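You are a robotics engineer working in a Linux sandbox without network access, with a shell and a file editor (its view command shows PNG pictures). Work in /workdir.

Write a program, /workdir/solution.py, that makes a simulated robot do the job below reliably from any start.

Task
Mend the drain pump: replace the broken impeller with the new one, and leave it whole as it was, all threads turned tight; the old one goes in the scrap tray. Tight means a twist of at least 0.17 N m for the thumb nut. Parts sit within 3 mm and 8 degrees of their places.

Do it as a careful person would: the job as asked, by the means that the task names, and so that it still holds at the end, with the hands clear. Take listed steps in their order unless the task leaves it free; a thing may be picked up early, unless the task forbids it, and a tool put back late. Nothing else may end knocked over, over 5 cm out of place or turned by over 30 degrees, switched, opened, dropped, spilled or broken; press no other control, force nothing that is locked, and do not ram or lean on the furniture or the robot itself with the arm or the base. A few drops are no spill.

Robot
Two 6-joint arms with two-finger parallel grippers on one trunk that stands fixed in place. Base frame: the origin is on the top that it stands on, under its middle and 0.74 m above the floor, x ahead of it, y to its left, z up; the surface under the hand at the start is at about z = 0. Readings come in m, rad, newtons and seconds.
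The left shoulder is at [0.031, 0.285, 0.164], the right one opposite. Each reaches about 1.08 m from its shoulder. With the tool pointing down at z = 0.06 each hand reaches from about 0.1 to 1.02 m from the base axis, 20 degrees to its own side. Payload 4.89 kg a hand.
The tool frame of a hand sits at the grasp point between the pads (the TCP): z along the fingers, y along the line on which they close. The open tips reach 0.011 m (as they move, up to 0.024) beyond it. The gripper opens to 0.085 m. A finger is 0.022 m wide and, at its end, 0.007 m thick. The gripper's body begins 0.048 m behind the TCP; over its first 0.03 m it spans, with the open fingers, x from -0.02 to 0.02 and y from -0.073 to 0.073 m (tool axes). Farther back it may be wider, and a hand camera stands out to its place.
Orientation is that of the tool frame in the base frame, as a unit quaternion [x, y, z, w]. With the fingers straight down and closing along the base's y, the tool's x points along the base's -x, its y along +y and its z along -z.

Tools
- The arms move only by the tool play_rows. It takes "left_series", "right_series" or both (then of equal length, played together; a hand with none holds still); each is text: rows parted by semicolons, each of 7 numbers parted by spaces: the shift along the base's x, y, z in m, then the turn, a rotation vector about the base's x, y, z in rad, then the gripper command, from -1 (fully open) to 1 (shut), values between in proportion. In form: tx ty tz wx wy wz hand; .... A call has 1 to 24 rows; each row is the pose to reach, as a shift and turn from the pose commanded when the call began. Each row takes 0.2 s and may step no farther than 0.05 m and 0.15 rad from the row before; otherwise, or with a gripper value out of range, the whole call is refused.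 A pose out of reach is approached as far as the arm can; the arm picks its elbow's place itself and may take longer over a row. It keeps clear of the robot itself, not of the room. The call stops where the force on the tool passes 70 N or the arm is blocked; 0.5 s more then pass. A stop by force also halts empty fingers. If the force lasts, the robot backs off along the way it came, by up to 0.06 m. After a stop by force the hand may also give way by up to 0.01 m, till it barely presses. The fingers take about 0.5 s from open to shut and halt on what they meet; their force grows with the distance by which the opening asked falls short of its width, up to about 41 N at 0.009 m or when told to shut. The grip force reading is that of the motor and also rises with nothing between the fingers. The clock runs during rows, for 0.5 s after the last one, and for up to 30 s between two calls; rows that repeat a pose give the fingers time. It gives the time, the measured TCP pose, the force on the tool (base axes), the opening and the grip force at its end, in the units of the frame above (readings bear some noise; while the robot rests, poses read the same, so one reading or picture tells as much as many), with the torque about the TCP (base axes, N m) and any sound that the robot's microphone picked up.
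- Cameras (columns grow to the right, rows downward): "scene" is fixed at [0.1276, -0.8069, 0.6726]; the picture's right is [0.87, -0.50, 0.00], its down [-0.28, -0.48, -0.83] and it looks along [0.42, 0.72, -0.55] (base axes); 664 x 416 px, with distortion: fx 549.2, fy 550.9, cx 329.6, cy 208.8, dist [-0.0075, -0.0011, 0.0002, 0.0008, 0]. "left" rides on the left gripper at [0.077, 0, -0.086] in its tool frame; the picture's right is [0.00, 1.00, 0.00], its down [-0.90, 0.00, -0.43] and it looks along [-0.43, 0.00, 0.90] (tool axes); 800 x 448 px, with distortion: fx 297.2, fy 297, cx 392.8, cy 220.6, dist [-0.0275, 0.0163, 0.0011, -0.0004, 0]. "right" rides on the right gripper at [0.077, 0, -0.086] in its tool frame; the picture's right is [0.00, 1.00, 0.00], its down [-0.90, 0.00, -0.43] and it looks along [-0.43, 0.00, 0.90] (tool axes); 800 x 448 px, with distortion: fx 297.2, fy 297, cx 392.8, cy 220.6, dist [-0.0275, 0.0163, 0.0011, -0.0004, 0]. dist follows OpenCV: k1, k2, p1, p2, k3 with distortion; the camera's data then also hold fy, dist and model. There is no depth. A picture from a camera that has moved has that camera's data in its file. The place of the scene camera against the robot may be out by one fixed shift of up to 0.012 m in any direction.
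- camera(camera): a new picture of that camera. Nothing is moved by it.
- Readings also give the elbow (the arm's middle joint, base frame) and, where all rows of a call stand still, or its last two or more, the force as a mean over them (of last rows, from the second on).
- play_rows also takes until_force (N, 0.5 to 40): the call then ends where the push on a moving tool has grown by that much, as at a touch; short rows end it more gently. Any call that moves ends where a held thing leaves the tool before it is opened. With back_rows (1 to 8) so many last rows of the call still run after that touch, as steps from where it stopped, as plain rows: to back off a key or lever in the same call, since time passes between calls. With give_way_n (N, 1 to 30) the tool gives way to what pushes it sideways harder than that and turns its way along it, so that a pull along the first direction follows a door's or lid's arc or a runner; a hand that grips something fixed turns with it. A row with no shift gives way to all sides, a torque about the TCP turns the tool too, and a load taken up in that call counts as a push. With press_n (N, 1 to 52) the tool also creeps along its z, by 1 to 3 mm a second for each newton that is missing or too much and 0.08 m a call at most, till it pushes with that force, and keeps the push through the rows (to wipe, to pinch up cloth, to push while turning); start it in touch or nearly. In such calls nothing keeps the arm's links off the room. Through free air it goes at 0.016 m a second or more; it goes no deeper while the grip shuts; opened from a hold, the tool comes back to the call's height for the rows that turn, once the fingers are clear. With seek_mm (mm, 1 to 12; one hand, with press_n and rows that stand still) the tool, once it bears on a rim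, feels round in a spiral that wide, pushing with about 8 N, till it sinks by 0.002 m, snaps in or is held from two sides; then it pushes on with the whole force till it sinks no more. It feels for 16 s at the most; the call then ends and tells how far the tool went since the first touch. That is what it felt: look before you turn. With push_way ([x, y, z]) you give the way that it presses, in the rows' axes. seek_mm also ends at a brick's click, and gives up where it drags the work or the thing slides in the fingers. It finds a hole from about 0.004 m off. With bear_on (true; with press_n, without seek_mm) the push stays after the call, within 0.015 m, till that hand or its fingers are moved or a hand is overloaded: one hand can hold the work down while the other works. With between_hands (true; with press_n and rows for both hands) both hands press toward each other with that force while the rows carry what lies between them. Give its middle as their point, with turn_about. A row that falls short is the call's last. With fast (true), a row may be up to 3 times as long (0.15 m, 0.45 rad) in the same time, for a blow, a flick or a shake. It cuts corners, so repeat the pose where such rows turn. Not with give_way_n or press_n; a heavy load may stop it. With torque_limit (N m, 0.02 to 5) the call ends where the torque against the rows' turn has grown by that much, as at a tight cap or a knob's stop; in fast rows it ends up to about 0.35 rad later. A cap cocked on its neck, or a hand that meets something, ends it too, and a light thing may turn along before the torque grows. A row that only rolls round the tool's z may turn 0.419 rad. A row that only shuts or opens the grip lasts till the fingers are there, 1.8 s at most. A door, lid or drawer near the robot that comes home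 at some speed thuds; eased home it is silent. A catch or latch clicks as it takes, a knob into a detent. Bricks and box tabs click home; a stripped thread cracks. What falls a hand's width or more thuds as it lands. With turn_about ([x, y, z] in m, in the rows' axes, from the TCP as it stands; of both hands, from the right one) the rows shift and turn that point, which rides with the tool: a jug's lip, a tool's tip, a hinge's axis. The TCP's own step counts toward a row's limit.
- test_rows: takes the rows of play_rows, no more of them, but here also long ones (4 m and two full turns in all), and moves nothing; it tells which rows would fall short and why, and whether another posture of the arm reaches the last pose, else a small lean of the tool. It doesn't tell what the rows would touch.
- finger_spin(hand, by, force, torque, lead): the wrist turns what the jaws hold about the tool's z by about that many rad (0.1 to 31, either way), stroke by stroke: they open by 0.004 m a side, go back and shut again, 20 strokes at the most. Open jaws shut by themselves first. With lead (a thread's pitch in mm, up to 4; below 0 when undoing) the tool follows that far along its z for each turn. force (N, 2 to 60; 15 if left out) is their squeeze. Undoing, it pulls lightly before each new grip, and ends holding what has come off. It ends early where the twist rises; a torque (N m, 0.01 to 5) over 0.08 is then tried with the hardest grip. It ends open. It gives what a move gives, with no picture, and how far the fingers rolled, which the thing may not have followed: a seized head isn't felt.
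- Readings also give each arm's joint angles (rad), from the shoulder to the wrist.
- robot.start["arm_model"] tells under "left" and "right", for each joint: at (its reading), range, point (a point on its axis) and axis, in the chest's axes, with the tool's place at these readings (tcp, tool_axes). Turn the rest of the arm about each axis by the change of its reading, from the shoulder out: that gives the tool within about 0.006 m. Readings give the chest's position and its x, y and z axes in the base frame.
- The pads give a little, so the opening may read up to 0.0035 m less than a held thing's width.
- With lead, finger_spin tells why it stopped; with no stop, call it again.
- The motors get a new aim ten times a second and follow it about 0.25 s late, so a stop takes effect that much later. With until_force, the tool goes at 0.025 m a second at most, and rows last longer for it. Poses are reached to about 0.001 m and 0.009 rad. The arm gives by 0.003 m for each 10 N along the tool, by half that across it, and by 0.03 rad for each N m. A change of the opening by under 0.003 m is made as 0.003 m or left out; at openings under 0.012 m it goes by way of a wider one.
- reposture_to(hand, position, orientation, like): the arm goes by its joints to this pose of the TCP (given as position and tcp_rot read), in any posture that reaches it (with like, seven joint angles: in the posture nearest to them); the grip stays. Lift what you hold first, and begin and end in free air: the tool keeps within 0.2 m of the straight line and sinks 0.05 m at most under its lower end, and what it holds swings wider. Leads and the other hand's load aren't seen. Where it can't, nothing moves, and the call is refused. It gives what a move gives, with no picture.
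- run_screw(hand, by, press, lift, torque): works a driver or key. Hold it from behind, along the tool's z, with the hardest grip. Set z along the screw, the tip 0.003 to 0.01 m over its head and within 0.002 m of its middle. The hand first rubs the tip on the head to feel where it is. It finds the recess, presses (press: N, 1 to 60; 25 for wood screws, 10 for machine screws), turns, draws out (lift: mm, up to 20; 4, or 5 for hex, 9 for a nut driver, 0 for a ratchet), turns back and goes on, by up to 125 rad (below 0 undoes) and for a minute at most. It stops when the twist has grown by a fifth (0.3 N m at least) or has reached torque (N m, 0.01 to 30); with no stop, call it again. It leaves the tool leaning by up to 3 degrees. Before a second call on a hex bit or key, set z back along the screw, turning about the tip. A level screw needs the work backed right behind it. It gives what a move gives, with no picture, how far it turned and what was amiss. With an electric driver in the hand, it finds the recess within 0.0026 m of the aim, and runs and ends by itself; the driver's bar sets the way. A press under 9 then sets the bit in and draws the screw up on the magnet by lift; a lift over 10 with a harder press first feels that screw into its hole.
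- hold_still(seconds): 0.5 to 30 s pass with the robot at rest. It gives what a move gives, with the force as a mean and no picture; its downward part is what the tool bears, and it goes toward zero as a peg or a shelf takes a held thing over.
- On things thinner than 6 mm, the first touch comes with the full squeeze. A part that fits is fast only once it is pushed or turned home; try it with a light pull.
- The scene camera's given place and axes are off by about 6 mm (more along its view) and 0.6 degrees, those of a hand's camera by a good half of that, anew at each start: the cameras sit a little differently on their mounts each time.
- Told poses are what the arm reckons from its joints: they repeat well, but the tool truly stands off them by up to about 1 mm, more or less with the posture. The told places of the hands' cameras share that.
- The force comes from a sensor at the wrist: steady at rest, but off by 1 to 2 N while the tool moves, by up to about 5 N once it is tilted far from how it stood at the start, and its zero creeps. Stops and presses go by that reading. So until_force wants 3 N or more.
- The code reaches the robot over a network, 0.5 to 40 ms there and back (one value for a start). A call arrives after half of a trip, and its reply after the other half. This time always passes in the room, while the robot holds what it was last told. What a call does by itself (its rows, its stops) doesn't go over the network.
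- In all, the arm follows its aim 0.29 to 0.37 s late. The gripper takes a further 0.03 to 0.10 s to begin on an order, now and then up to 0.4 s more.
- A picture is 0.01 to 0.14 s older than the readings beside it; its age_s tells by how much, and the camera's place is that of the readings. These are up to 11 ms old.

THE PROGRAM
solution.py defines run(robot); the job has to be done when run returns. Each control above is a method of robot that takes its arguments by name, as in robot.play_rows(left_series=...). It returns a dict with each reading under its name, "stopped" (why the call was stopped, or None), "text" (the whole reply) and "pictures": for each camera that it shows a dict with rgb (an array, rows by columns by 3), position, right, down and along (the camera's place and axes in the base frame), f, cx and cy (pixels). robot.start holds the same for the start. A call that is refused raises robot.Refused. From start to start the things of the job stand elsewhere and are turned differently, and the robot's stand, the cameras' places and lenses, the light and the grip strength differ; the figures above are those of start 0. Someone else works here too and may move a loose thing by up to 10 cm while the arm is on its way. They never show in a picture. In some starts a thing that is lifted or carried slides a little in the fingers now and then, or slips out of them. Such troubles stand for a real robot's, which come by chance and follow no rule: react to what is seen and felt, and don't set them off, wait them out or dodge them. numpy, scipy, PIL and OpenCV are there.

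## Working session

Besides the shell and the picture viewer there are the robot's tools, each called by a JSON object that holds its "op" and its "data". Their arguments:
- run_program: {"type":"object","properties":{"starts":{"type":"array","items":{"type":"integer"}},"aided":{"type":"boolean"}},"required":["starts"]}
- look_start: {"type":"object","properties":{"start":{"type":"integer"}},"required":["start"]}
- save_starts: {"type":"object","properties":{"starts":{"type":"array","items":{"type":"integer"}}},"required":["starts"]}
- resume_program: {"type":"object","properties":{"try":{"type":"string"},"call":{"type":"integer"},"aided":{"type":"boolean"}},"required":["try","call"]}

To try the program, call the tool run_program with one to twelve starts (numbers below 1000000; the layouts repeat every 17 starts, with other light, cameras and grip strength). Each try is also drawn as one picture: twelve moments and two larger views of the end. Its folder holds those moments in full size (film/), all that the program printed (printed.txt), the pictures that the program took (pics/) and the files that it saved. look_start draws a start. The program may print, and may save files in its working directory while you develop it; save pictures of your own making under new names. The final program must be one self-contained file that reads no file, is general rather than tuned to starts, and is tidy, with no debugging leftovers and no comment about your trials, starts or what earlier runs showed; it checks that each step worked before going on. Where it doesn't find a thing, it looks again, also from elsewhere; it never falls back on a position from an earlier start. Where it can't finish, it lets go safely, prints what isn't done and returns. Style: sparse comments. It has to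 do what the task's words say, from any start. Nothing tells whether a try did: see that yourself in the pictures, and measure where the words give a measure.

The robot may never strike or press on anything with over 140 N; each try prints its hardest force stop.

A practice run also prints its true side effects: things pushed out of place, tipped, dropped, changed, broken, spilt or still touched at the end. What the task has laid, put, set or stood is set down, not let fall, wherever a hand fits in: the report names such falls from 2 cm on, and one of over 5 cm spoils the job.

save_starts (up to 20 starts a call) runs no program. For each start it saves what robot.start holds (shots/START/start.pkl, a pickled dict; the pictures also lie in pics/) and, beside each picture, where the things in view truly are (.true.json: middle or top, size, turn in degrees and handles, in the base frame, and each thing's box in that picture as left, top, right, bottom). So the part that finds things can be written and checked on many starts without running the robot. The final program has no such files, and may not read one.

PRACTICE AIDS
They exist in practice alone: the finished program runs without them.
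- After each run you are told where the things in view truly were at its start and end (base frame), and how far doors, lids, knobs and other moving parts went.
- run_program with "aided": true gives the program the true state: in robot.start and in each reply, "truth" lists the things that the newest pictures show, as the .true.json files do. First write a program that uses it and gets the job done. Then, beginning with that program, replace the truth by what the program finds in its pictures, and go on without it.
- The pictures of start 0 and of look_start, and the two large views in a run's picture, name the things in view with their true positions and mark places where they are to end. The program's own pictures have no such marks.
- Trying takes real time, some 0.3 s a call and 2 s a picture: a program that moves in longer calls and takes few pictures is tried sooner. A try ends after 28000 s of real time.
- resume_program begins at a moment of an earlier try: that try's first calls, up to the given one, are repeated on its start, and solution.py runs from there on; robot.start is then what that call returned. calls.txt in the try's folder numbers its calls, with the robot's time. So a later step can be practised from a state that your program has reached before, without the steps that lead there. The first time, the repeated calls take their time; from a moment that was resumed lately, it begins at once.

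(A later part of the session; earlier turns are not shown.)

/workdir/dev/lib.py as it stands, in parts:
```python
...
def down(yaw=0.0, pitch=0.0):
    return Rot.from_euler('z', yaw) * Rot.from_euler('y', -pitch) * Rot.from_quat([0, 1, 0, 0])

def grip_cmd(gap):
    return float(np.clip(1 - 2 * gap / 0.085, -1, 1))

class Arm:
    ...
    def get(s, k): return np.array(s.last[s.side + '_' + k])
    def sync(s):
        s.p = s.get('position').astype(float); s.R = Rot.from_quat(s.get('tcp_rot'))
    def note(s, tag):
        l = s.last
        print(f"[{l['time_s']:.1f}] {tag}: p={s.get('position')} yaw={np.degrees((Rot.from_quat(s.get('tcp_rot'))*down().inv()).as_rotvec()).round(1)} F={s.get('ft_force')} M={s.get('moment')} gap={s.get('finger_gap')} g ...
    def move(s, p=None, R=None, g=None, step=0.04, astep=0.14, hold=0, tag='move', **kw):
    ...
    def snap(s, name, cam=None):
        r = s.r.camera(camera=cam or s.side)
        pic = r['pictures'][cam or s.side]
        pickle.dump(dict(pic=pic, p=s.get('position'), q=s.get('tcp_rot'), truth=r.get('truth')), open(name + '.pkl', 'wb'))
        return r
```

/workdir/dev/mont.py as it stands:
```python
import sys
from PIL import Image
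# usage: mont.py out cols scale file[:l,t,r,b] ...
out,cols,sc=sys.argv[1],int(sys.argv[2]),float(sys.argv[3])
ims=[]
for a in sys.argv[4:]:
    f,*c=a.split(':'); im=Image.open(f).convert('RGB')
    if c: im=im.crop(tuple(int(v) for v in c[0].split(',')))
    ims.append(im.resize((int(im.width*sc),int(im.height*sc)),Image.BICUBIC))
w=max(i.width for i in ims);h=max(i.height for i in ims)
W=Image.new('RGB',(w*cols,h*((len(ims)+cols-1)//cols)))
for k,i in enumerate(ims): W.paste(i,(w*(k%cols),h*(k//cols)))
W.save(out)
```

View /tmp/a.png

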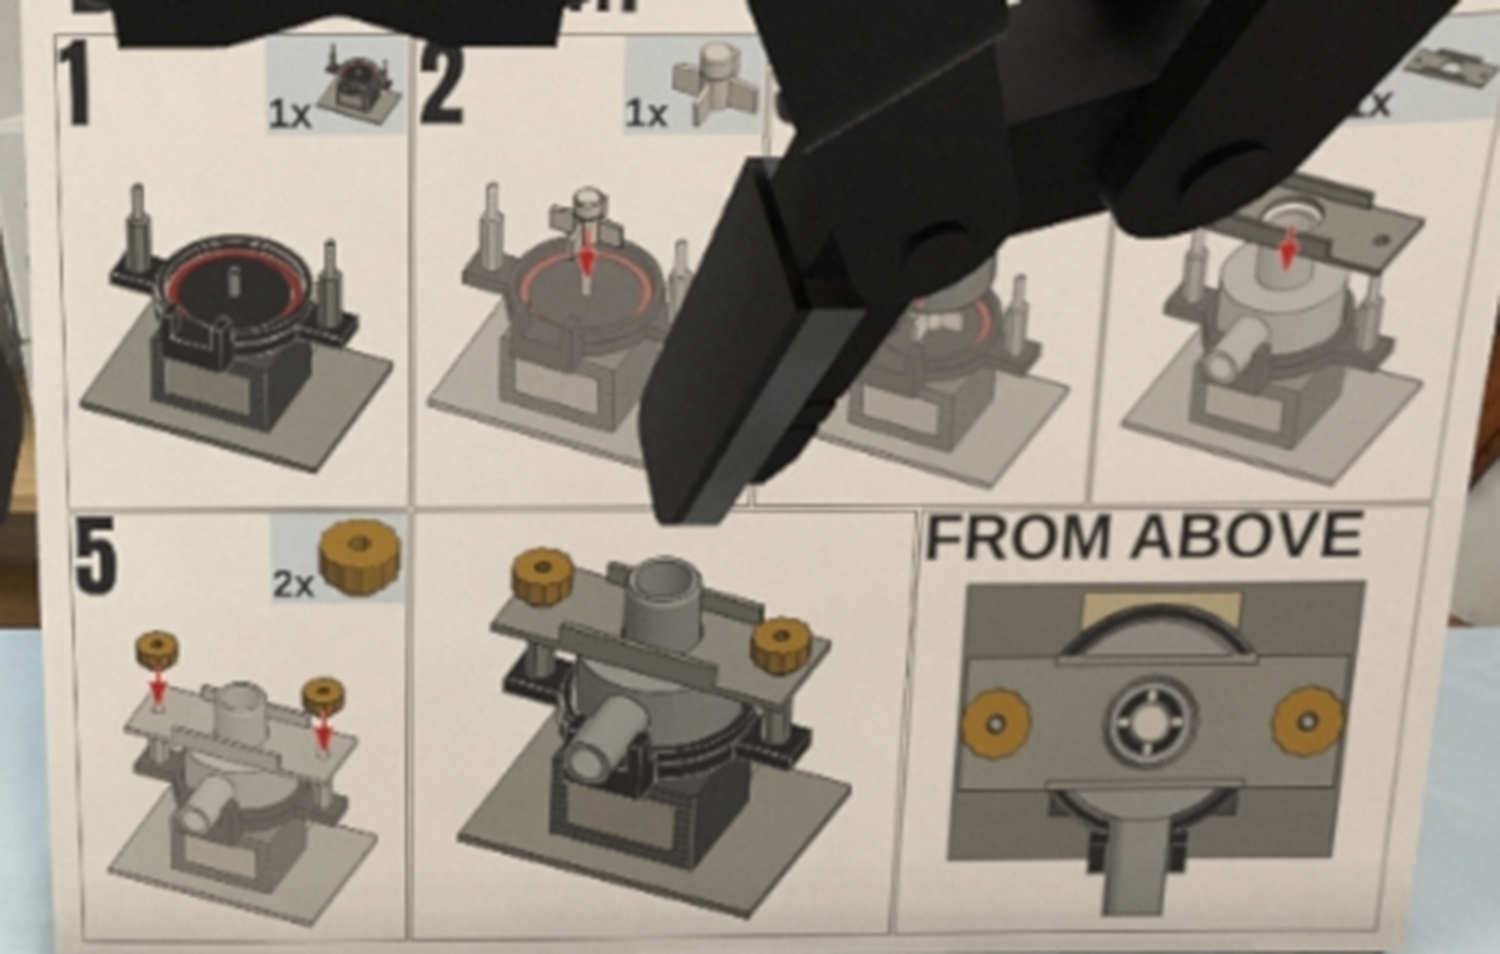

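View /tmp/b.png

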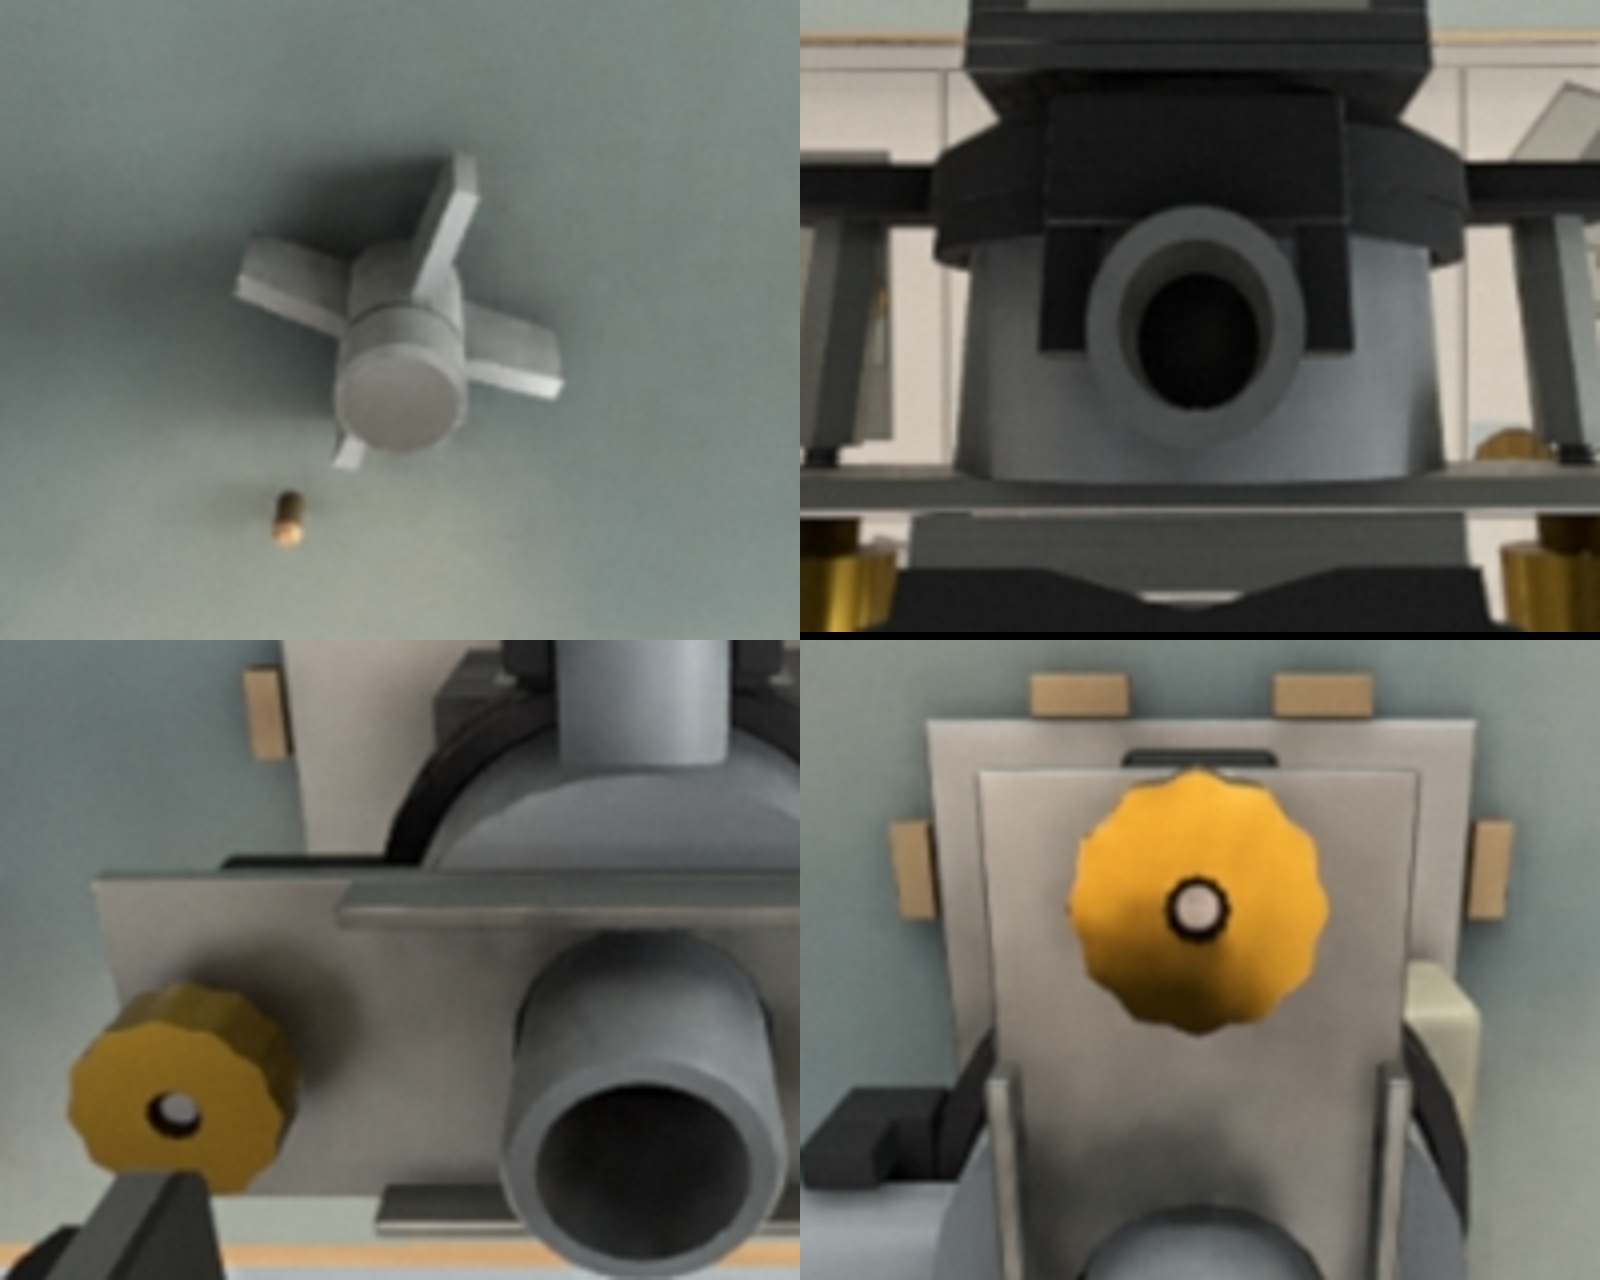

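```bash
cd /workdir && cat >> dev/lib.py <<'EOF'
    def call(s, name, **kw):
        s.last = getattr(s.r, name)(**kw); s.sync(); s.note(name + str(kw))
        std = ('time_s', 'left_', 'right_', 'chest', 'left joints', 'right joints')
        print('    >>', ' | '.join(l for l in s.last['text'].split('\n') if not l.startswith(std)))
        print('    keys', [(k, v) for k, v in s.last.items() if not k.startswith(std + ('text', 'pictures', 'truth'))])
        return s.last
    def truth(s, cam='scene', names=None):
        r = s.r.camera(camera=cam)
        for t in r.get('truth', []):
            if 'centre' in t and (names is None or any(n in t['name'] for n in names)): print('    T', t['name'], t['centre'], t.get('yaw'), t.get('tilt'))
        return r.get('truth')
EOF
cat > dev/e2.py <<'EOF'
def run(robot):
    L, A = Arm(robot, 'left'), Arm(robot, 'right')
    L.move([L.p[0], L.p[1], 0.40]); L.move([0.40, 0.50, 0.35])
    A.move([A.p[0], A.p[1], 0.38], down())
    A.move([0.394, -0.126, 0.22], down(), g=grip_cmd(0.036))
    A.move([0.394, -0.126, 0.16], hold=2); A.snap('a')
    A.move([0.394, -0.126, 0.136], step=0.01, hold=2); A.snap('b')
    for i in range(4):
        A.call('finger_spin', hand='right', by=-12, lead=-1.0, torque=0.5)
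        A.truth('right', ['nut', 'motor'])
        if A.get('finger_force') > 5: break
EOF
cat dev/lib.py dev/e2.py > solution.py
```

```text
(no output)
```

{"op": "run_program", "data": {"starts": [0], "aided": true}}

```text
start 0: the program ran to its end; ended at 207 s after 16 calls; force stops 0; side effects: drain pump nut1 is still touched; picture: runs/003_start0/film.png
truly, at the start (base frame, m): pump housing middle [0.376, -0.07, 0.104], turned -90.0 degrees; clamp plate middle [0.394, -0.07, 0.111], turned -90.0 degrees; new impeller middle [0.389, 0.116, 0.022], turned -21.0 degrees; thumb nut middle [0.394, -0.014, 0.117], turned -90.0 degrees; thumb nut middle [0.394, -0.126, 0.117], turned -90.0 degrees; scrap tray top [0.434, -0.29, 0.013], turned -90.0 degrees; pump leaflet middle [0.631, -0.095, 0.133], turned -89.0 degrees; pump motor middle [0.391, -0.07, 0.066], turned -90.0 degrees; pump board middle [0.364, -0.07, 0.009], turned -90.0 degrees; scrap tray middle [0.434, -0.29, 0.022], turned -90.0 degrees
truly, at the end (base frame, m): pump housing middle [0.376, -0.07, 0.104], turned -90.0 degrees; clamp plate middle [0.394, -0.07, 0.112], turned -90.0 degrees; new impeller middle [0.389, 0.116, 0.022], turned -21.0 degrees; thumb nut middle [0.394, -0.014, 0.117], turned -90.0 degrees; thumb nut middle [0.393, -0.126, 0.128], turned 83.0 degrees; scrap tray top [0.434, -0.29, 0.013], turned -90.0 degrees; pump motor middle [0.391, -0.07, 0.066], turned -90.0 degrees; pump board middle [0.364, -0.07, 0.009], turned -90.0 degrees; scrap tray middle [0.434, -0.29, 0.022], turned -90.0 degrees; pump leaflet middle [0.631, -0.095, 0.133], turned -89.0 degrees
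07 0.  ] gap=0.0853 gf=0.0 stop=None
[4.7] move: p=[ 0.5748 -0.4431  0.3798] yaw=[0. 0. 0.] F=[0.2 0.2 0.3] M=[-0.03  0.04  0.  ] gap=0.0853 gf=0.1 stop=None
[7.4] move: p=[ 0.3933 -0.1254  0.2193] yaw=[-0.2 -0.1  0. ] F=[ 0.1  0.5 -0.1] M=[-0.06  0.02  0.  ] gap=0.0364 gf=0.0 stop=None
[8.8] move: p=[ 0.3936 -0.1263  0.1596] yaw=[0. 0. 0.] F=[-0.3 -0.1  1.4] M=[ 0.02 -0.04  0.  ] gap=0.0364 gf=0.0 stop=None
[10.5] move: p=[ 0.3935 -0.1262  0.1356] yaw=[0. 0. 0.] F=[-0.5  0.2  1.1] M=[-0.03 -0.06  0.  ] gap=0.0364 gf=0.2 stop=None
[63.9] finger_spin{'hand': 'right', 'by': -12, 'lead': -1.0, 'torque': 0.5}: p=[ 0.393  -0.1263  0.1379] yaw=[ -0.2  -0.5 147.3] F=[-0.7  0.3  0.3] M=[-0.06 -0.09  0.  ] gap=0.0374 gf=0.0 stop=None
    >> fingers rolled: -12.008 | strokes: 5
    keys [('stopped', None), ('fingers rolled', -12.008), ('strokes', 5)]
    T thumb nut [0.394, -0.014, 0.117] -90.0 0
    T thumb nut [0.393, -0.126, 0.119] -123.0 0
    T pump motor [0.391, -0.07, 0.066] -90.0 0
[124.9] finger_spin{'hand': 'right', 'by': -12, 'lead': -1.0, 'torque': 0.5}: p=[ 0.3932 -0.126   0.1394] yaw=[  1.2  -0.3 114.2] F=[-0.2  0.2 -0.3] M=[-0.04 -0.02  0.  ] gap=0.0374 gf=0.1 stop=None
    >> fingers rolled: -12.008 | strokes: 5
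    keys [('stopped', None), ('fingers rolled', -12.008), ('strokes', 5)]
    T thumb nut [0.394, -0.014, 0.117] -90.0 0
    T thumb nut [0.393, -0.126, 0.121] -156.0 0
    T pump motor [0.391, -0.07, 0.066] -90.0 0
[187.4] finger_spin{'hand': 'right', 'by': -12, 'lead': -1.0, 'torque': 0.5}: p=[ 0.3937 -0.1269  0.1419] yaw=[ 1.6  0.7 81.7] F=[0.6 0.3 0.2] M=[-0.05  0.08 -0.01] gap=0.0374 gf=0.0 stop=None
    >> fingers rolled: -12.008 | strokes: 5
    keys [('stopped', None), ('fingers rolled', -12.008), ('strokes', 5)]
    T thumb nut [0.394, -0.014, 0.117] -90.0 0
    T thumb nut [0.394, -0.126, 0.123] 173.0 0
    T pump motor [0.391, -0.07, 0.066] -90.0 0
[206.5] finger_spin{'hand': 'right', 'by': -12, 'lead': -1.0, 'torque': 0.5}: p=[ 0.3938 -0.1265  0.147 ] yaw=[  2.1  -0.2 171.6] F=[-0.3  0.3 -0.4] M=[-0.07 -0.04 -0.01] gap=0.0248 gf=40.6 stop=it has come off its thread and is still held
    >> fingers rolled: -4.712 | strokes: 3 | stopped: it has come off its thread and is still held
    keys [('stopped', 'it has come off its thread and is still held'), ('fingers rolled', -4.712), ('strokes', 3)]
    T thumb nut [0.394, -0.014, 0.117] -90.0 0
    T thumb nut [0.393, -0.126, 0.128] 83.0 3
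    T pump motor [0.391, -0.07, 0.066] -90.0 0
```

```bash
cd /workdir && cat > dev/e3.py <<'EOF'
def put(A, xy, z, gap, R=None, high=0.19):
    A.move([xy[0], xy[1], high], R)
    A.move([xy[0], xy[1], z + 0.008])
    A.move([xy[0], xy[1], z - 0.004], step=0.002, until_force=4, tag='touch')
    A.move(g=grip_cmd(gap), hold=2)
    A.snap('x')
    A.move([xy[0], xy[1], high])

def run(robot):
    A = Arm(robot, 'right')
    A.move(A.p + [0, 0, 0.015], step=0.003)
    A.move(A.p + [0, 0, 0.03])
    A.move([0.394, -0.126, 0.19], down(np.pi/2)); A.move(R=down(0))
    A.snap('held')
    A.move([0.394, -0.126, 0.165]); A.snap('held2');  A.move([0.394, -0.126, 0.19])
    put(A, (0.26, -0.20), 0.036, 0.04)
    A.move([0.394, -0.014, 0.19], down(), g=grip_cmd(0.036))
    A.move([0.394, -0.014, 0.136], step=0.01, hold=2)
    for i in range(3):
        A.call('finger_spin', hand='right', by=-31, lead=-1.0, torque=0.5)
        A.truth('right', ['nut', 'motor'])
        if A.get('finger_force') > 5: break
    A.move(A.p + [0, 0, 0.015], step=0.003)
    A.move(A.p + [0, 0, 0.03])
    y = (A.R * down().inv()).as_rotvec()[2]
    print(A.last['text'])
    A.move([0.394, -0.014, 0.19], down(y/2)); A.move(R=down(0))
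    put(A, (0.26, -0.13), 0.036, 0.04)
    A.move([0.394, -0.07, 0.19], down(0), g=-1); A.snap('nonuts')
    A.move([0.394, -0.07, 0.17], down(np.pi/2), g=grip_cmd(0.07)); A.snap('nonuts90'); A.truth('right')
EOF
cat dev/lib.py dev/e3.py > solution.py
```

```text
(no output)
```

{"op": "resume_program", "data": {"try": "003_start0", "call": 16, "aided": true}}

```text
start 0: the program ran to its end; ended at 414 s after 37 calls; force stops 0; side effects: none; picture: runs/004_start0/film.png
truly, at the start (base frame, m): pump housing middle [0.376, -0.07, 0.104], turned -90.0 degrees; clamp plate middle [0.394, -0.07, 0.111], turned -90.0 degrees; new impeller middle [0.389, 0.116, 0.022], turned -21.0 degrees; thumb nut middle [0.394, -0.014, 0.117], turned -90.0 degrees; thumb nut middle [0.394, -0.126, 0.117], turned -90.0 degrees; scrap tray top [0.434, -0.29, 0.013], turned -90.0 degrees; pump leaflet middle [0.631, -0.095, 0.133], turned -89.0 degrees; pump motor middle [0.391, -0.07, 0.066], turned -90.0 degrees; pump board middle [0.364, -0.07, 0.009], turned -90.0 degrees; scrap tray middle [0.434, -0.29, 0.022], turned -90.0 degrees
truly, at the end (base frame, m): pump housing middle [0.377, -0.07, 0.104], turned -91.0 degrees; clamp plate middle [0.394, -0.069, 0.112], turned -90.0 degrees; new impeller middle [0.389, 0.116, 0.022], turned -21.0 degrees; thumb nut middle [0.394, -0.014, 0.123], turned -81.0 degrees; thumb nut middle [0.261, -0.2, 0.017], turned -88.0 degrees; scrap tray top [0.434, -0.29, 0.013], turned -90.0 degrees; pump motor middle [0.39, -0.07, 0.066], turned -90.0 degrees; pump board middle [0.364, -0.07, 0.009], turned -90.0 degrees; scrap tray middle [0.434, -0.29, 0.022], turned -90.0 degrees; pump leaflet middle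 [0.631, -0.095, 0.133], turned -89.0 degrees
, -0.1]
left_moment: [-0.02, 0.07, -0.01]
left_finger_gap: 0.0853
left_finger_force: 0.0
left_joint angles: [-0.627, -0.407, 0.0, 1.881, 1.475, 1.569, -0.625]
left_elbow: [-0.072, 0.3159, 0.5541]
right_position: [0.393, -0.014, 0.1919]
right_tcp_rot: [0.997, 0.082, 0.002, 0.002]
right_ft_force: [-0.4, -0.3, -0.6]
right_moment: [0.04, -0.04, -0.02]
right_finger_gap: 0.0364
right_finger_force: 0.0
right_joint angles: [0.628, 0.11, 0.0, 1.861, 1.972, 1.574, -2.677]
right_elbow: [0.0939, -0.387, 0.5861]
right joints allow a turn about the tool's z of: [5.585, -0.349]
chest position: [0.0001, 0.0001, 0.1641]
chest axes: [[1.0, 0.0, 0.0], [0.0, 1.0, 0.0], [0.0, 0.0, 1.0]]
[404.2] move: p=[ 0.3925 -0.0124  0.191 ] yaw=[   0.2   -0.3 -148.7] F=[-0.7  0.3 -0.1] M=[-0.05 -0.1  -0.01] gap=0.0364 gf=0.0 stop=None
[405.0] move: p=[ 0.392  -0.0122  0.1912] yaw=[   0.8   -0.6 -148.2] F=[-0.2 -0.1  0.1] M=[ 0.   -0.02 -0.01] gap=0.0364 gf=0.1 stop=None
[406.4] move: p=[ 0.3103 -0.0797  0.1909] yaw=[   0.5   -1.1 -148.7] F=[0.2 0.7 0.1] M=[-0.11  0.04 -0.01] gap=0.0364 gf=0.0 stop=None
[407.9] move: p=[ 0.3101 -0.0795  0.0471] yaw=[   0.8   -1.1 -148.7] F=[-2.2 -1.1  7.9] M=[ 0.05 -0.25 -0.01] gap=0.0364 gf=0.1 stop=None
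[408.9] touch: p=[ 0.3103 -0.0792  0.0471] yaw=[   1.4   -0.9 -148.7] F=[-0.3 -0.9  3.6] M=[ 0.08 -0.06 -0.02] gap=0.0364 gf=0.0 stop=stopped in row 3 (right hand): the force on the tool changed by as much as was asked; the commanded pose now lies on the row's line, as far along as the tool got
[410.2] move: p=[ 0.3103 -0.0791  0.0476] yaw=[   0.9   -1.2 -148.8] F=[-1.  -0.2  2.4] M=[ 0.02 -0.13 -0.01] gap=0.0403 gf=0.0 stop=None
[411.4] move: p=[ 0.2774 -0.1086  0.136 ] yaw=[   0.6   -1.5 -149.4] F=[-0.2  0.3 -0.2] M=[-0.05 -0.02 -0.01] gap=0.0403 gf=0.0 stop=None
[412.9] move: p=[ 0.2774 -0.1085  0.1359] yaw=[   0.6   -1.7 -149.4] F=[ 0.   0.  -0.4] M=[-0.01  0.01 -0.01] gap=0.085 gf=0.1 stop=None
[413.7] move: p=[ 0.2769 -0.1071  0.136 ] yaw=[   1.1   -2.  -148.9] F=[-0.2 -0.4 -0.1] M=[ 0.06 -0.01 -0.01] gap=0.0698 gf=0.2 stop=None
    T pump housing [0.377, -0.07, 0.104] -91.0 0
    T clamp plate [0.394, -0.069, 0.112] -90.0 0
    T new impeller [0.389, 0.116, 0.022] -21.0 0
    T thumb nut [0.394, -0.014, 0.123] -81.0 0
    T thumb nut [0.261, -0.2, 0.017] -88.0 0
    T pump motor [0.39, -0.07, 0.066] -90.0 0
    T pump board [0.364, -0.07, 0.009] -90.0 0
    T scrap tray [0.434, -0.29, 0.022] -90.0 0
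    T pump leaflet [0.631, -0.095, 0.133] -89.0 0
```

```bash
cd /workdir/runs/004_start0; grep -v "^left\|^right\|^chest" printed.txt | cut -c1-260 | head -40; cat calls.txt | tail -40 | tr '\n' ';'; ls pics
```

```text
[208.2] move: p=[ 0.3941 -0.1266  0.1619] yaw=[  2.1  -0.3 171.6] F=[-0.2  0.4 -0.9] M=[-0.07 -0.02 -0.01] gap=0.0248 gf=41.1 stop=None
[209.0] move: p=[ 0.3938 -0.1265  0.1929] yaw=[  2.1  -0.3 171.6] F=[ 0.5  0.4 -0.8] M=[-0.06  0.08  0.  ] gap=0.0248 gf=41.3 stop=None
[211.9] move: p=[ 0.3943 -0.1264  0.1908] yaw=[-0.  -0.1 90.2] F=[-0.2  0.4  0.5] M=[-0.07 -0.03  0.  ] gap=0.0248 gf=41.0 stop=None
[214.9] move: p=[ 0.3942 -0.1265  0.1904] yaw=[-0.2 -0.1  0.2] F=[-0.2  0.2  0.3] M=[-0.04 -0.02  0.  ] gap=0.0248 gf=40.4 stop=None
[215.7] move: p=[ 0.3946 -0.1263  0.1652] yaw=[-0.2 -0.2  0.3] F=[-0.4  0.   0.3] M=[-0.02 -0.06 -0.01] gap=0.0248 gf=40.5 stop=None
[216.6] move: p=[ 0.394  -0.1266  0.19  ] yaw=[-0.2 -0.1  0.3] F=[-0.7 -0.1 -0.1] M=[ 0.   -0.08 -0.02] gap=0.0248 gf=40.8 stop=None
[218.0] move: p=[ 0.2605 -0.1999  0.19  ] yaw=[-0.2 -0.2  0.3] F=[ 0.5  0.4 -0.7] M=[-0.08  0.09  0.  ] gap=0.0248 gf=40.7 stop=None
[219.4] move: p=[ 0.2601 -0.1998  0.0442] yaw=[-0.2 -0.1  0.3] F=[-0.6  0.4  0.4] M=[-0.06 -0.08  0.  ] gap=0.0248 gf=40.5 stop=None
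[221.2] touch: p=[ 0.2602 -0.2001  0.036 ] yaw=[-0.2 -0.1  0.3] F=[-0.2  1.1  1.2] M=[-0.14 -0.06  0.  ] gap=0.0248 gf=40.9 stop=stopped in row 6 (right hand): the force on the tool changed by as much as was asked; the commanded pose now lies on the row's line
[222.6] move: p=[ 0.2601 -0.2001  0.036 ] yaw=[-0.2 -0.1  0.3] F=[-0.7  0.5  1.2] M=[-0.08 -0.09  0.  ] gap=0.0403 gf=0.1 stop=None
[224.1] move: p=[ 0.2603 -0.1999  0.1902] yaw=[-0.2 -0.2  0.3] F=[-0.4 -0.1 -0.1] M=[-0.01 -0.05 -0.01] gap=0.0403 gf=0.1 stop=None
[225.9] move: p=[ 0.3942 -0.0134  0.1897] yaw=[ 0.   0.2 -0.3] F=[-0.2 -0.9  0.2] M=[ 0.11 -0.05  0.  ] gap=0.0364 gf=0.0 stop=None
[228.1] move: p=[ 0.3943 -0.0137  0.136 ] yaw=[ 0.1  0.1 -0.3] F=[0.1 0.1 0.7] M=[-0.02  0.02  0.  ] gap=0.0364 gf=0.1 stop=None
[293.7] finger_spin{'hand': 'right', 'by': -31, 'lead': -1.0, 'torque': 0.5}: p=[ 0.3936 -0.0139  0.1387] yaw=[  -1.2   -1.  -170.6] F=[0.5 0.4 0.1] M=[-0.06  0.08  0.  ] gap=0.0374 gf=0.0 stop=None
    >> fingers rolled: -15.882 | strokes: 6
    keys [('stopped', None), ('fingers rolled', -15.882), ('strokes', 6)]
    T thumb nut [0.394, -0.014, 0.119] 100.0 0
    T thumb nut [0.261, -0.2, 0.017] -88.0 0
    T pump motor [0.391, -0.07, 0.066] -90.0 0
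[355.6] finger_spin{'hand': 'right', 'by': -31, 'lead': -1.0, 'torque': 0.5}: p=[ 0.3937 -0.0136  0.14  ] yaw=[  -0.5   -0.9 -170.6] F=[-0.4  0.3  0.3] M=[-0.05 -0.04 -0.01] gap=0.0374 gf=0.1 stop=None
    >> fingers rolled: -12.566 | strokes: 5
    keys [('stopped', None), ('fingers rolled', -12.566), ('strokes', 5)]
    T thumb nut [0.393, -0.014, 0.121] 99.0 0
    T thumb nut [0.261, -0.2, 0.017] -88.0 0
    T pump motor [0.39, -0.07, 0.066] -90.0 0
[400.2] finger_spin{'hand': 'right', 'by': -31, 'lead': -1.0, 'torque': 0.5}: p=[ 0.3933 -0.0139  0.1459] yaw=[   0.2   -0.3 -170.6] F=[-0.6  0.1 -0.7] M=[-0.03 -0.07 -0.01] gap=0.0248 gf=40.9 stop=it has come off its thread and is still held
    >> fingers rolled: -9.425 | strokes: 4 | stopped: it has come off its thread and is still held
    keys [('stopped', 'it has come off its thread and is still held'), ('fingers rolled', -9.425), ('strokes', 4)]
    T thumb nut [0.393, -0.014, 0.128] -81.0 0
    T thumb nut [0.261, -0.2, 0.017] -88.0 0
    T pump motor [0.39, -0.07, 0.066] -90.0 0
[401.9] move: p=[ 0.3932 -0.0139  0.1613] yaw=[   0.3   -0.3 -170.6] F=[-0.4  0.3 -0.4] M=[-0.04 -0.04  0.  ] gap=0.0364 gf=0.0 stop=None
[402.7] move: p=[ 0.393  -0.014   0.1919] yaw=[   0.3   -0.3 -170.6] F=[-0.4 -0.3 -0.6] M=[ 0.04 -0.04 -0.02] gap=0.0364 gf=0.0 stop=None
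time_s: 402.7
[404.2] move: p=[ 0.3925 -0.0124  0.191 ] yaw=[   0.2   -0.3 -148.7] F=[-0.7  0.3 -0.1] M=[-0.05 -0.1  -0.01] gap=0.0364 gf=0.0 stop=None
[405.0] move: p=[ 0.392  -0.0122  0.1912] yaw=[   0.8   -0.6 -148.2] F=[-0.2 -0.1  0.1] M=[ 0.   -0.02 -0.01] gap=0.0364 gf=0.1 stop=None
[406.4] move: p=[ 0.3103 -0.0797  0.1909] yaw=[   0.5   -1.1 -148.7] F=[0.2 0.7 0.1] M=[-0.11  0.04 -0.01] gap=0.0364 gf=0.0 stop=None
[407.9] move: p=[ 0.3101 -0.0795  0.0471] yaw=[   0.8   -1.1 -148.7] F=[-2.2 -1.1  7.9] M=[ 0.05 -0.25 -0.01] gap=0.0364 gf=0.1 stop=None
[408.9] touch: p=[ 0.3103 -0.0792  0.0471] yaw=[   1.4   -0.9 -148.7] F=[-0.3 -0.9  3.6] M=[ 0.08 -0.06 -0.02] gap=0.0364 gf=0.0 stop=stopped in row 3 (right hand): the force on the tool changed by as much as was asked; the commanded pose now lies on the row's
[410.2] move: p=[ 0.3103 -0.0791  0.0476] yaw=[   0.9   -1.2 -148.8] F=[-1.  -0.2  2.4] M=[ 0.02 -0.13 -0.01] gap=0.0403 gf=0.0 stop=None
14 187.4 s camera;15 206.5 s finger_spin;16 206.5 s camera;17 208.2 s play_rows;18 209.0 s play_rows;19 211.9 s play_rows;20 214.9 s play_rows;21 214.9 s camera;22 215.7 s play_rows;23 215.7 s camera;24 216.6 s play_rows;25 218.0 s play_rows;26 219.4 s play_rows;27 221.2 s play_rows;28 222.6 s play_rows;29 222.6 s camera;30 224.1 s play_rows;31 225.9 s play_rows;32 228.1 s play_rows;33 293.7 s finger_spin;34 293.7 s camera;35 355.6 s finger_spin;36 355.6 s camera;37 400.2 s finger_spin;38 400.3 s camera;39 401.9 s play_rows;40 402.7 s play_rows;41 404.2 s play_rows;42 405.0 s play_rows;43 406.4 s play_rows;44 407.9 s play_rows;45 408.9 s play_rows;46 410.2 s play_rows;47 410.2 s camera;48 411.4 s play_rows;49 412.9 s play_rows;50 412.9 s camera;51 413.7 s play_rows;52 413.7 s camera;53 413.8 s camera;022_right.json
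022_right.png
027_right.json
027_right.png
029_right.json
029_right.png
036_right.json
036_right.png
042_right.json
042_right.png
045_right.json
045_right.png
048_right.json
048_right.png
057_right.json
057_right.png
060_right.json
060_right.png
062_right.json
062_right.png
063_right.json
063_right.png
```

```bash
cd /workdir && cat > dev/lib.py <<'EOF'
import numpy as np, cv2, pickle
from scipy.spatial.transform import Rotation as Rot

def down(yaw=0.0, pitch=0.0):
    return Rot.from_euler('z', yaw) * Rot.from_euler('y', -pitch) * Rot.from_quat([0, 1, 0, 0])

def grip_cmd(gap):
    return float(np.clip(1 - 2 * gap / 0.085, -1, 1))

class Arm:
    def __init__(s, robot, side):
        s.r, s.side = robot, side
        s.last = robot.start
        s.pitch = 0.0
        s.sync()
        s.regrip()
    def regrip(s):
        s.g = 1.0 if s.get('finger_force') > 5 else grip_cmd(s.get('finger_gap'))
    def get(s, k): return np.array(s.last[s.side + '_' + k])
    def myaw(s):
        q = s.get('joint angles'); est = (q[0] - q[6]) * (1 if s.side == 'right' else -1)
        y = Rot.from_quat(s.get('tcp_rot')).apply([0, 1, 0]); a = np.arctan2(-y[0], y[1])
        return a + 2 * np.pi * np.round((est - a) / (2 * np.pi))
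    def sync(s):
        s.p = s.get('position').astype(float); s.R = Rot.from_quat(s.get('tcp_rot')); s.yaw = s.myaw()
    def note(s, tag):
        l = s.last
        z = Rot.from_quat(s.get('tcp_rot')).apply([0, 0, 1])
        print(f"[{l['time_s']:.1f}] {tag}: p={s.get('position')} yaw={np.degrees(s.myaw()):.1f} tilt={np.degrees(z[:2]).round(1)} F={s.get('ft_force')} M={s.get('moment')} gap={s.get('finger_gap')} gf={s.get('finger_force')}" + (' STOP ' + l['stopped'][:90] if l['stopped'] else ''))
    def move(s, p=None, yaw=None, g=None, pitch=None, step=0.04, astep=0.14, hold=0, tag='move', quiet=False, **kw):
        p = s.p if p is None else np.array(p, float)
        yaw = s.yaw if yaw is None else yaw
        pitch = s.pitch if pitch is None else pitch
        if g is not None: s.g = g
        while True:
            d = p - s.p
            n = max(1, int(np.ceil(max(np.linalg.norm(d) / step, np.hypot(yaw - s.yaw, pitch - s.pitch) / astep) - 1e-9)))
            m = min(n, 20 - hold)
            ks = list(range(1, m + 1)) + ([m] * hold if m == n else [])
            Rk = lambda k: down(s.yaw + (yaw - s.yaw) * k / n, s.pitch + (pitch - s.pitch) * k / n)
            rows = ';'.join(' '.join(f'{v:.5f}' for v in [*(d * k / n), *(Rk(k) * s.R.inv()).as_rotvec(), s.g]) for k in ks)
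            s.last = s.r.play_rows(**{s.side + '_series': rows}, **kw)
            if s.last['stopped'] or kw:
                s.sync(); break
            s.p, s.R, s.yaw, s.pitch = s.p + d * m / n, Rk(m), s.yaw + (yaw - s.yaw) * m / n, s.pitch + (pitch - s.pitch) * m / n
            if m == n: break
        if not quiet: s.note(tag)
        if kw: s.extra()
        elif np.linalg.norm(s.get('position') - s.p) > 0.015: s.extra(); raise RuntimeError('short')
        return s.last
    def extra(s):
        std = ('time_s', 'left_', 'right_', 'chest', 'left joints', 'right joints')
        print('    >>', [(k, v) for k, v in s.last.items() if not k.startswith(std + ('text', 'pictures', 'truth'))])
    def settle(s, p=None, yaw=None, n=3):
        p = s.p.copy() if p is None else np.array(p, float); yaw = s.yaw if yaw is None else yaw
        for i in range(n):
            s.sync()
            if np.linalg.norm(s.p - p) < 0.0002 and (s.R * down(yaw, s.pitch).inv()).magnitude() < 0.004: break
            s.move(p, yaw, hold=1, tag='settle')
    def snap(s, name, cam=None):
        r = s.r.camera(camera=cam or s.side)
        pic = r['pictures'][cam or s.side]
        pickle.dump(dict(pic=pic, p=s.get('position'), q=s.get('tcp_rot'), truth=r.get('truth')), open(name + '.pkl', 'wb'))
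        cv2.imwrite('s_' + name + '.png', pic['rgb'][..., ::-1])
        return r
    def call(s, name, **kw):
        s.last = getattr(s.r, name)(**kw); s.sync(); s.regrip(); s.note(name + str(kw)); s.extra()
        return s.last
    def truth(s, cam='scene', names=None):
        r = s.r.camera(camera=cam)
        for t in r.get('truth', []):
            if 'centre' in t and (names is None or any(n in t['name'] for n in names)): print('    T', t['name'], t['centre'], t.get('yaw'), t.get('tilt'))
        return r.get('truth')

def put(A, xy, z, gap, yaw=None, high=0.19):
    A.move([xy[0], xy[1], high], yaw)
    A.move([xy[0], xy[1], z + 0.008])
    A.move([xy[0], xy[1], z - 0.004], step=0.002, until_force=4, tag='touch')
    A.move(g=grip_cmd(gap), hold=2)
    A.move([xy[0], xy[1], high])
EOF
cat > dev/e3.py <<'EOF'
def run(robot):
    A = Arm(robot, 'right')
    A.move(A.p + [0, 0, 0.015], step=0.003)
    A.move(A.p + [0, 0, 0.03])
    A.move(yaw=0)
    put(A, (0.26, -0.26), 0.036, 0.04)
    A.move([0.394, -0.07, 0.19], 0, g=-1); A.snap('nonuts')
    A.move([0.394, -0.07, 0.17], np.pi/2, g=grip_cmd(0.07)); A.settle(); A.snap('nonuts90'); A.truth('right')
    A.move([0.394, -0.07, 0.128], step=0.01); A.settle()
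    A.move(g=1, hold=4); A.snap('plategrip')
    A.move(A.p + [0, 0, 0.04], step=0.003); A.snap('platelift'); A.truth('right')
    A.move(A.p + [0, 0, 0.03]); 
    put(A, (0.26, -0.08), 0.128 - 0.096, 0.065)
    A.snap('plateput')
    A.move([0.394, -0.07, 0.19], 0, g=-1); A.snap('noplate'); A.truth('right')
    A.move([0.394, -0.07, 0.17], 0, g=grip_cmd(0.05))
    A.move([0.394, -0.07, 0.136], step=0.01); A.settle()
    A.move(g=1, hold=4); A.snap('housegrip')
    A.move(A.p + [0, 0, 0.04], step=0.003); A.snap('houselift'); A.truth('right')
    A.move(A.p + [0, 0, 0.04]); 
    put(A, (0.30, 0.09), 0.136 - 0.062, 0.05, high=0.22)
    A.snap('houseput')
    A.move([0.394, -0.07, 0.17], 0, g=-1); A.snap('open'); A.truth('right')
    A.move([0.394, -0.07, 0.14], 0, g=grip_cmd(0.04)); A.snap('open2')
EOF
cat dev/lib.py dev/e3.py > solution.py
```

```text
(no output)
```

{"op": "resume_program", "data": {"try": "004_start0", "call": 38, "aided": true}}

```text
start 0: the program ran to its end; ended at 468 s after 58 calls; force stops 0; side effects: none; picture: runs/005_start0/film.png
truly, at the start (base frame, m): pump housing middle [0.376, -0.07, 0.104], turned -90.0 degrees; clamp plate middle [0.394, -0.07, 0.111], turned -90.0 degrees; new impeller middle [0.389, 0.116, 0.022], turned -21.0 degrees; thumb nut middle [0.394, -0.014, 0.117], turned -90.0 degrees; thumb nut middle [0.394, -0.126, 0.117], turned -90.0 degrees; scrap tray top [0.434, -0.29, 0.013], turned -90.0 degrees; pump leaflet middle [0.631, -0.095, 0.133], turned -89.0 degrees; pump motor middle [0.391, -0.07, 0.066], turned -90.0 degrees; pump board middle [0.364, -0.07, 0.009], turned -90.0 degrees; scrap tray middle [0.434, -0.29, 0.022], turned -90.0 degrees
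truly, at the end (base frame, m): pump housing middle [0.282, 0.09, 0.042], turned -90.0 degrees; clamp plate middle [0.259, -0.081, 0.016], turned -90.0 degrees; new impeller middle [0.389, 0.116, 0.022], turned -21.0 degrees; thumb nut middle [0.261, -0.26, 0.017], turned 89.0 degrees; thumb nut middle [0.261, -0.2, 0.017], turned -88.0 degrees; broken impeller middle [0.394, -0.07, 0.086], turned -90.0 degrees; scrap tray top [0.434, -0.29, 0.013], turned -90.0 degrees; pump motor middle [0.391, -0.07, 0.066], turned -90.0 degrees; pump board middle [0.364, -0.07, 0.009], turned -90.0 degrees; pump leaflet middle [0.631, -0.095, 0.133], turned -89.0 degrees; scrap tray middle [0.434, -0.29, 0.022], turned -90.0 degrees
2  0.06  0.  ] gap=0.032 gf=40.9
[456.4] move: p=[ 0.3936 -0.0699  0.1763] yaw=0.1 tilt=[0.5 0.2] F=[-0.2 -0.1 -0.6] M=[ 0.01 -0.02 -0.02] gap=0.032 gf=41.3
    T pump housing [0.376, -0.07, 0.144] -89.0 0
    T clamp plate [0.259, -0.081, 0.016] -90.0 0
    T new impeller [0.389, 0.116, 0.022] -21.0 0
    T thumb nut [0.261, -0.26, 0.017] 89.0 0
    T thumb nut [0.261, -0.2, 0.017] -88.0 0
    T pump motor [0.391, -0.07, 0.066] -90.0 0
    T pump board [0.364, -0.07, 0.009] -90.0 0
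    T pump leaflet [0.631, -0.095, 0.133] -89.0 0
    T scrap tray [0.434, -0.29, 0.022] -90.0 0
[457.3] move: p=[ 0.3939 -0.0699  0.2166] yaw=0.1 tilt=[0.5 0.2] F=[ 0.3  0.6 -0.2] M=[-0.09  0.05 -0.02] gap=0.032 gf=41.2
[458.9] move: p=[0.299  0.0908 0.2204] yaw=0.1 tilt=[0.5 0.2] F=[ 0.   0.2 -0.3] M=[-0.02  0.01 -0.01] gap=0.032 gf=40.7
[460.4] move: p=[0.2993 0.0903 0.0822] yaw=0.1 tilt=[0.5 0.2] F=[-0.1  0.5 -0.3] M=[-0.07  0.   -0.01] gap=0.032 gf=41.2
[462.1] touch: p=[0.2994 0.0905 0.0746] yaw=0.0 tilt=[0.5 0.2] F=[-0.2  0.6  1.3] M=[-0.06 -0.04  0.  ] gap=0.032 gf=40.6 STOP stopped in row 6 (right hand): the force on the tool changed by as much as was asked; the 
    >> [('stopped', "stopped in row 6 (right hand): the force on the tool changed by as much as was asked; the commanded pose now lies on the row's line, as far along as the tool got"), ('stopped in row 6 (right hand)', "the force on the tool changed by as much as was asked; the commanded pose now lies on the row's line, as far along as the tool got")]
[463.3] move: p=[0.2995 0.0905 0.0745] yaw=0.0 tilt=[-0.2  0. ] F=[-0.4  0.9  0.8] M=[-0.13 -0.05  0.01] gap=0.0497 gf=0.0
[464.8] move: p=[0.2999 0.0895 0.2202] yaw=-0.0 tilt=[-0.2  0.1] F=[ 0.1  0.2 -0.4] M=[-0.03  0.03 -0.02] gap=0.0497 gf=0.0
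[466.4] move: p=[ 0.3939 -0.0706  0.1702] yaw=0.1 tilt=[-0.3  0.2] F=[-0.6  0.3  0.5] M=[-0.07 -0.06 -0.01] gap=0.0853 gf=0.1
    T pump housing [0.282, 0.09, 0.042] -90.0 0
    T clamp plate [0.259, -0.081, 0.016] -90.0 0
    T new impeller [0.389, 0.116, 0.022] -21.0 0
    T thumb nut [0.261, -0.26, 0.017] 89.0 0
    T thumb nut [0.261, -0.2, 0.017] -88.0 0
    T broken impeller [0.394, -0.07, 0.086] -90.0 0
    T pump motor [0.391, -0.07, 0.066] -90.0 0
    T pump board [0.364, -0.07, 0.009] -90.0 0
    T pump leaflet [0.631, -0.095, 0.133] -89.0 0
    T scrap tray [0.434, -0.29, 0.022] -90.0 0
[467.9] move: p=[ 0.3943 -0.0707  0.14  ] yaw=0.1 tilt=[ 0.  -0.3] F=[-0.1  0.1  0.4] M=[-0.01 -0.01  0.  ] gap=0.04 gf=0.1
```

```bash
cd /workdir/runs/005_start0; grep -v "    T\|>>" printed.txt | cut -c1-170 | sed -n 8,32p; tail -3 calls.txt; python3 ../../dev/mont.py /tmp/a.png 2 1 s_nonuts90.png s_plategrip.png s_plateput.png s_noplate.png s_houselift.png s_open.png; python3 ../../dev/mont.py /tmp/b.png 2 3.5 s_open2.png:280,110,500,310 s_nonuts90.png:280,90,500,290
```

```text
[417.0] move: p=[ 0.2589 -0.2605  0.1896] yaw=0.1 tilt=[0.2 0.1] F=[-0.7  0.4 -0.6] M=[-0.06 -0.08 -0.01] gap=0.0403 gf=0.0
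[418.9] move: p=[ 0.3931 -0.0699  0.1894] yaw=0.1 tilt=[ 0.1 -0.2] F=[-0.1  0.4 -0.6] M=[-0.06  0.   -0.01] gap=0.085 gf=0.0
[421.9] move: p=[ 0.3936 -0.0701  0.1697] yaw=90.0 tilt=[-0.2  0.1] F=[-0.1  0.2  0.9] M=[-0.04 -0.01  0.  ] gap=0.0698 gf=0.0
[423.0] settle: p=[ 0.3934 -0.0701  0.1698] yaw=89.8 tilt=[ 0.3 -0.2] F=[-0.7  0.   0.7] M=[-0.01 -0.09  0.  ] gap=0.0698 gf=0.0
[424.0] settle: p=[ 0.3945 -0.0705  0.171 ] yaw=90.4 tilt=[-0.2  0.2] F=[-0.5  0.5 -0.2] M=[-0.08 -0.05 -0.01] gap=0.0698 gf=0.1
[425.0] settle: p=[ 0.3939 -0.0693  0.1699] yaw=89.9 tilt=[-0.2  0.1] F=[0.1 0.6 0.5] M=[-0.1   0.03 -0.01] gap=0.0698 gf=0.1
[426.7] move: p=[ 0.394  -0.0696  0.1271] yaw=89.9 tilt=[-0.2  0.1] F=[-0.3  0.2  0.9] M=[-0.04 -0.03  0.  ] gap=0.0698 gf=0.1
[427.7] settle: p=[ 0.3939 -0.0693  0.1279] yaw=89.9 tilt=[ 0.2 -0.1] F=[0.  0.1 0.9] M=[-0.02  0.    0.  ] gap=0.0698 gf=0.1
[428.8] settle: p=[ 0.3942 -0.0709  0.1281] yaw=89.9 tilt=[ 0.2 -0.1] F=[-0.4  0.8  0.3] M=[-0.12 -0.05  0.  ] gap=0.0698 gf=0.1
[429.8] settle: p=[ 0.3941 -0.0694  0.1279] yaw=89.8 tilt=[-0.2  0.1] F=[-1.   0.1  0.1] M=[-0.03 -0.13 -0.01] gap=0.0698 gf=0.0
[431.6] move: p=[ 0.3942 -0.0694  0.1284] yaw=89.8 tilt=[-0.2  0.2] F=[-0.2 -0.3 -0.2] M=[ 0.04 -0.05  0.  ] gap=0.0479 gf=40.7
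[435.1] move: p=[ 0.3938 -0.0697  0.1683] yaw=89.8 tilt=[-0.3  0.2] F=[-0.3  0.5 -0.8] M=[-0.06 -0.04 -0.01] gap=0.0479 gf=40.4
[436.0] move: p=[ 0.3938 -0.0696  0.1986] yaw=89.8 tilt=[-0.2  0.2] F=[ 0.2  0.3 -0.9] M=[-0.05  0.04 -0.01] gap=0.0479 gf=40.4
[437.4] move: p=[ 0.2591 -0.0801  0.19  ] yaw=89.8 tilt=[-0.2  0.2] F=[ 0.2  0.3 -0.1] M=[-0.05  0.04 -0.01] gap=0.0479 gf=40.7
[438.8] move: p=[ 0.2597 -0.0795  0.0404] yaw=89.8 tilt=[-0.1  0.2] F=[-0.9  0.6 -0.3] M=[-0.06 -0.03  0.02] gap=0.0479 gf=40.3
[440.0] touch: p=[ 0.2589 -0.0795  0.0382] yaw=89.8 tilt=[-0.1  0.1] F=[-1.1  0.  -0.1] M=[ 0.01 -0.04  0.02] gap=0.0479 gf=40.0 STOP stopped in row 3 (right hand): the f
[441.2] move: p=[ 0.2589 -0.08    0.0385] yaw=90.0 tilt=[0.5 0.2] F=[-4.   0.3  0.6] M=[-0.01 -0.3   0.05] gap=0.0648 gf=0.1
[442.7] move: p=[ 0.2612 -0.0802  0.1902] yaw=89.8 tilt=[0.  0.2] F=[-0.5  0.1 -0.9] M=[-0.03 -0.06 -0.02] gap=0.0648 gf=0.1
[445.7] move: p=[ 0.3954 -0.0708  0.1903] yaw=0.0 tilt=[-0.2  0. ] F=[-0.6  0.7  0.3] M=[-0.11 -0.06 -0.01] gap=0.085 gf=0.0
[446.6] move: p=[ 0.3944 -0.0701  0.1705] yaw=0.1 tilt=[ 0.2 -0.2] F=[-0.1  0.9  0.9] M=[-0.14  0.01  0.  ] gap=0.05 gf=0.1
[448.0] move: p=[ 0.3947 -0.0702  0.1362] yaw=0.1 tilt=[ 0.2 -0.1] F=[-0.4  0.3  1. ] M=[-0.05 -0.04  0.  ] gap=0.05 gf=0.1
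[449.1] settle: p=[ 0.3948 -0.0703  0.1363] yaw=0.1 tilt=[-0.2 -0. ] F=[-0.3  0.7  0.5] M=[-0.1  -0.03  0.  ] gap=0.05 gf=0.1
[450.1] settle: p=[ 0.394  -0.0699  0.1355] yaw=0.1 tilt=[-0.2 -0. ] F=[0.5 0.4 1.2] M=[-0.06  0.08  0.  ] gap=0.05 gf=0.0
[451.1] settle: p=[ 0.3937 -0.0696  0.1365] yaw=0.1 tilt=[0.5 0.2] F=[0.3 0.1 0.6] M=[-0.02  0.05  0.  ] gap=0.05 gf=0.1
[453.0] move: p=[ 0.3937 -0.0696  0.1367] yaw=0.1 tilt=[0.5 0.2] F=[0.4 0.2 0.7] M=[-0.02  0.06  0.  ] gap=0.032 gf=40.9
94 466.5 s camera
95 467.9 s play_rows
96 467.9 s camera
```

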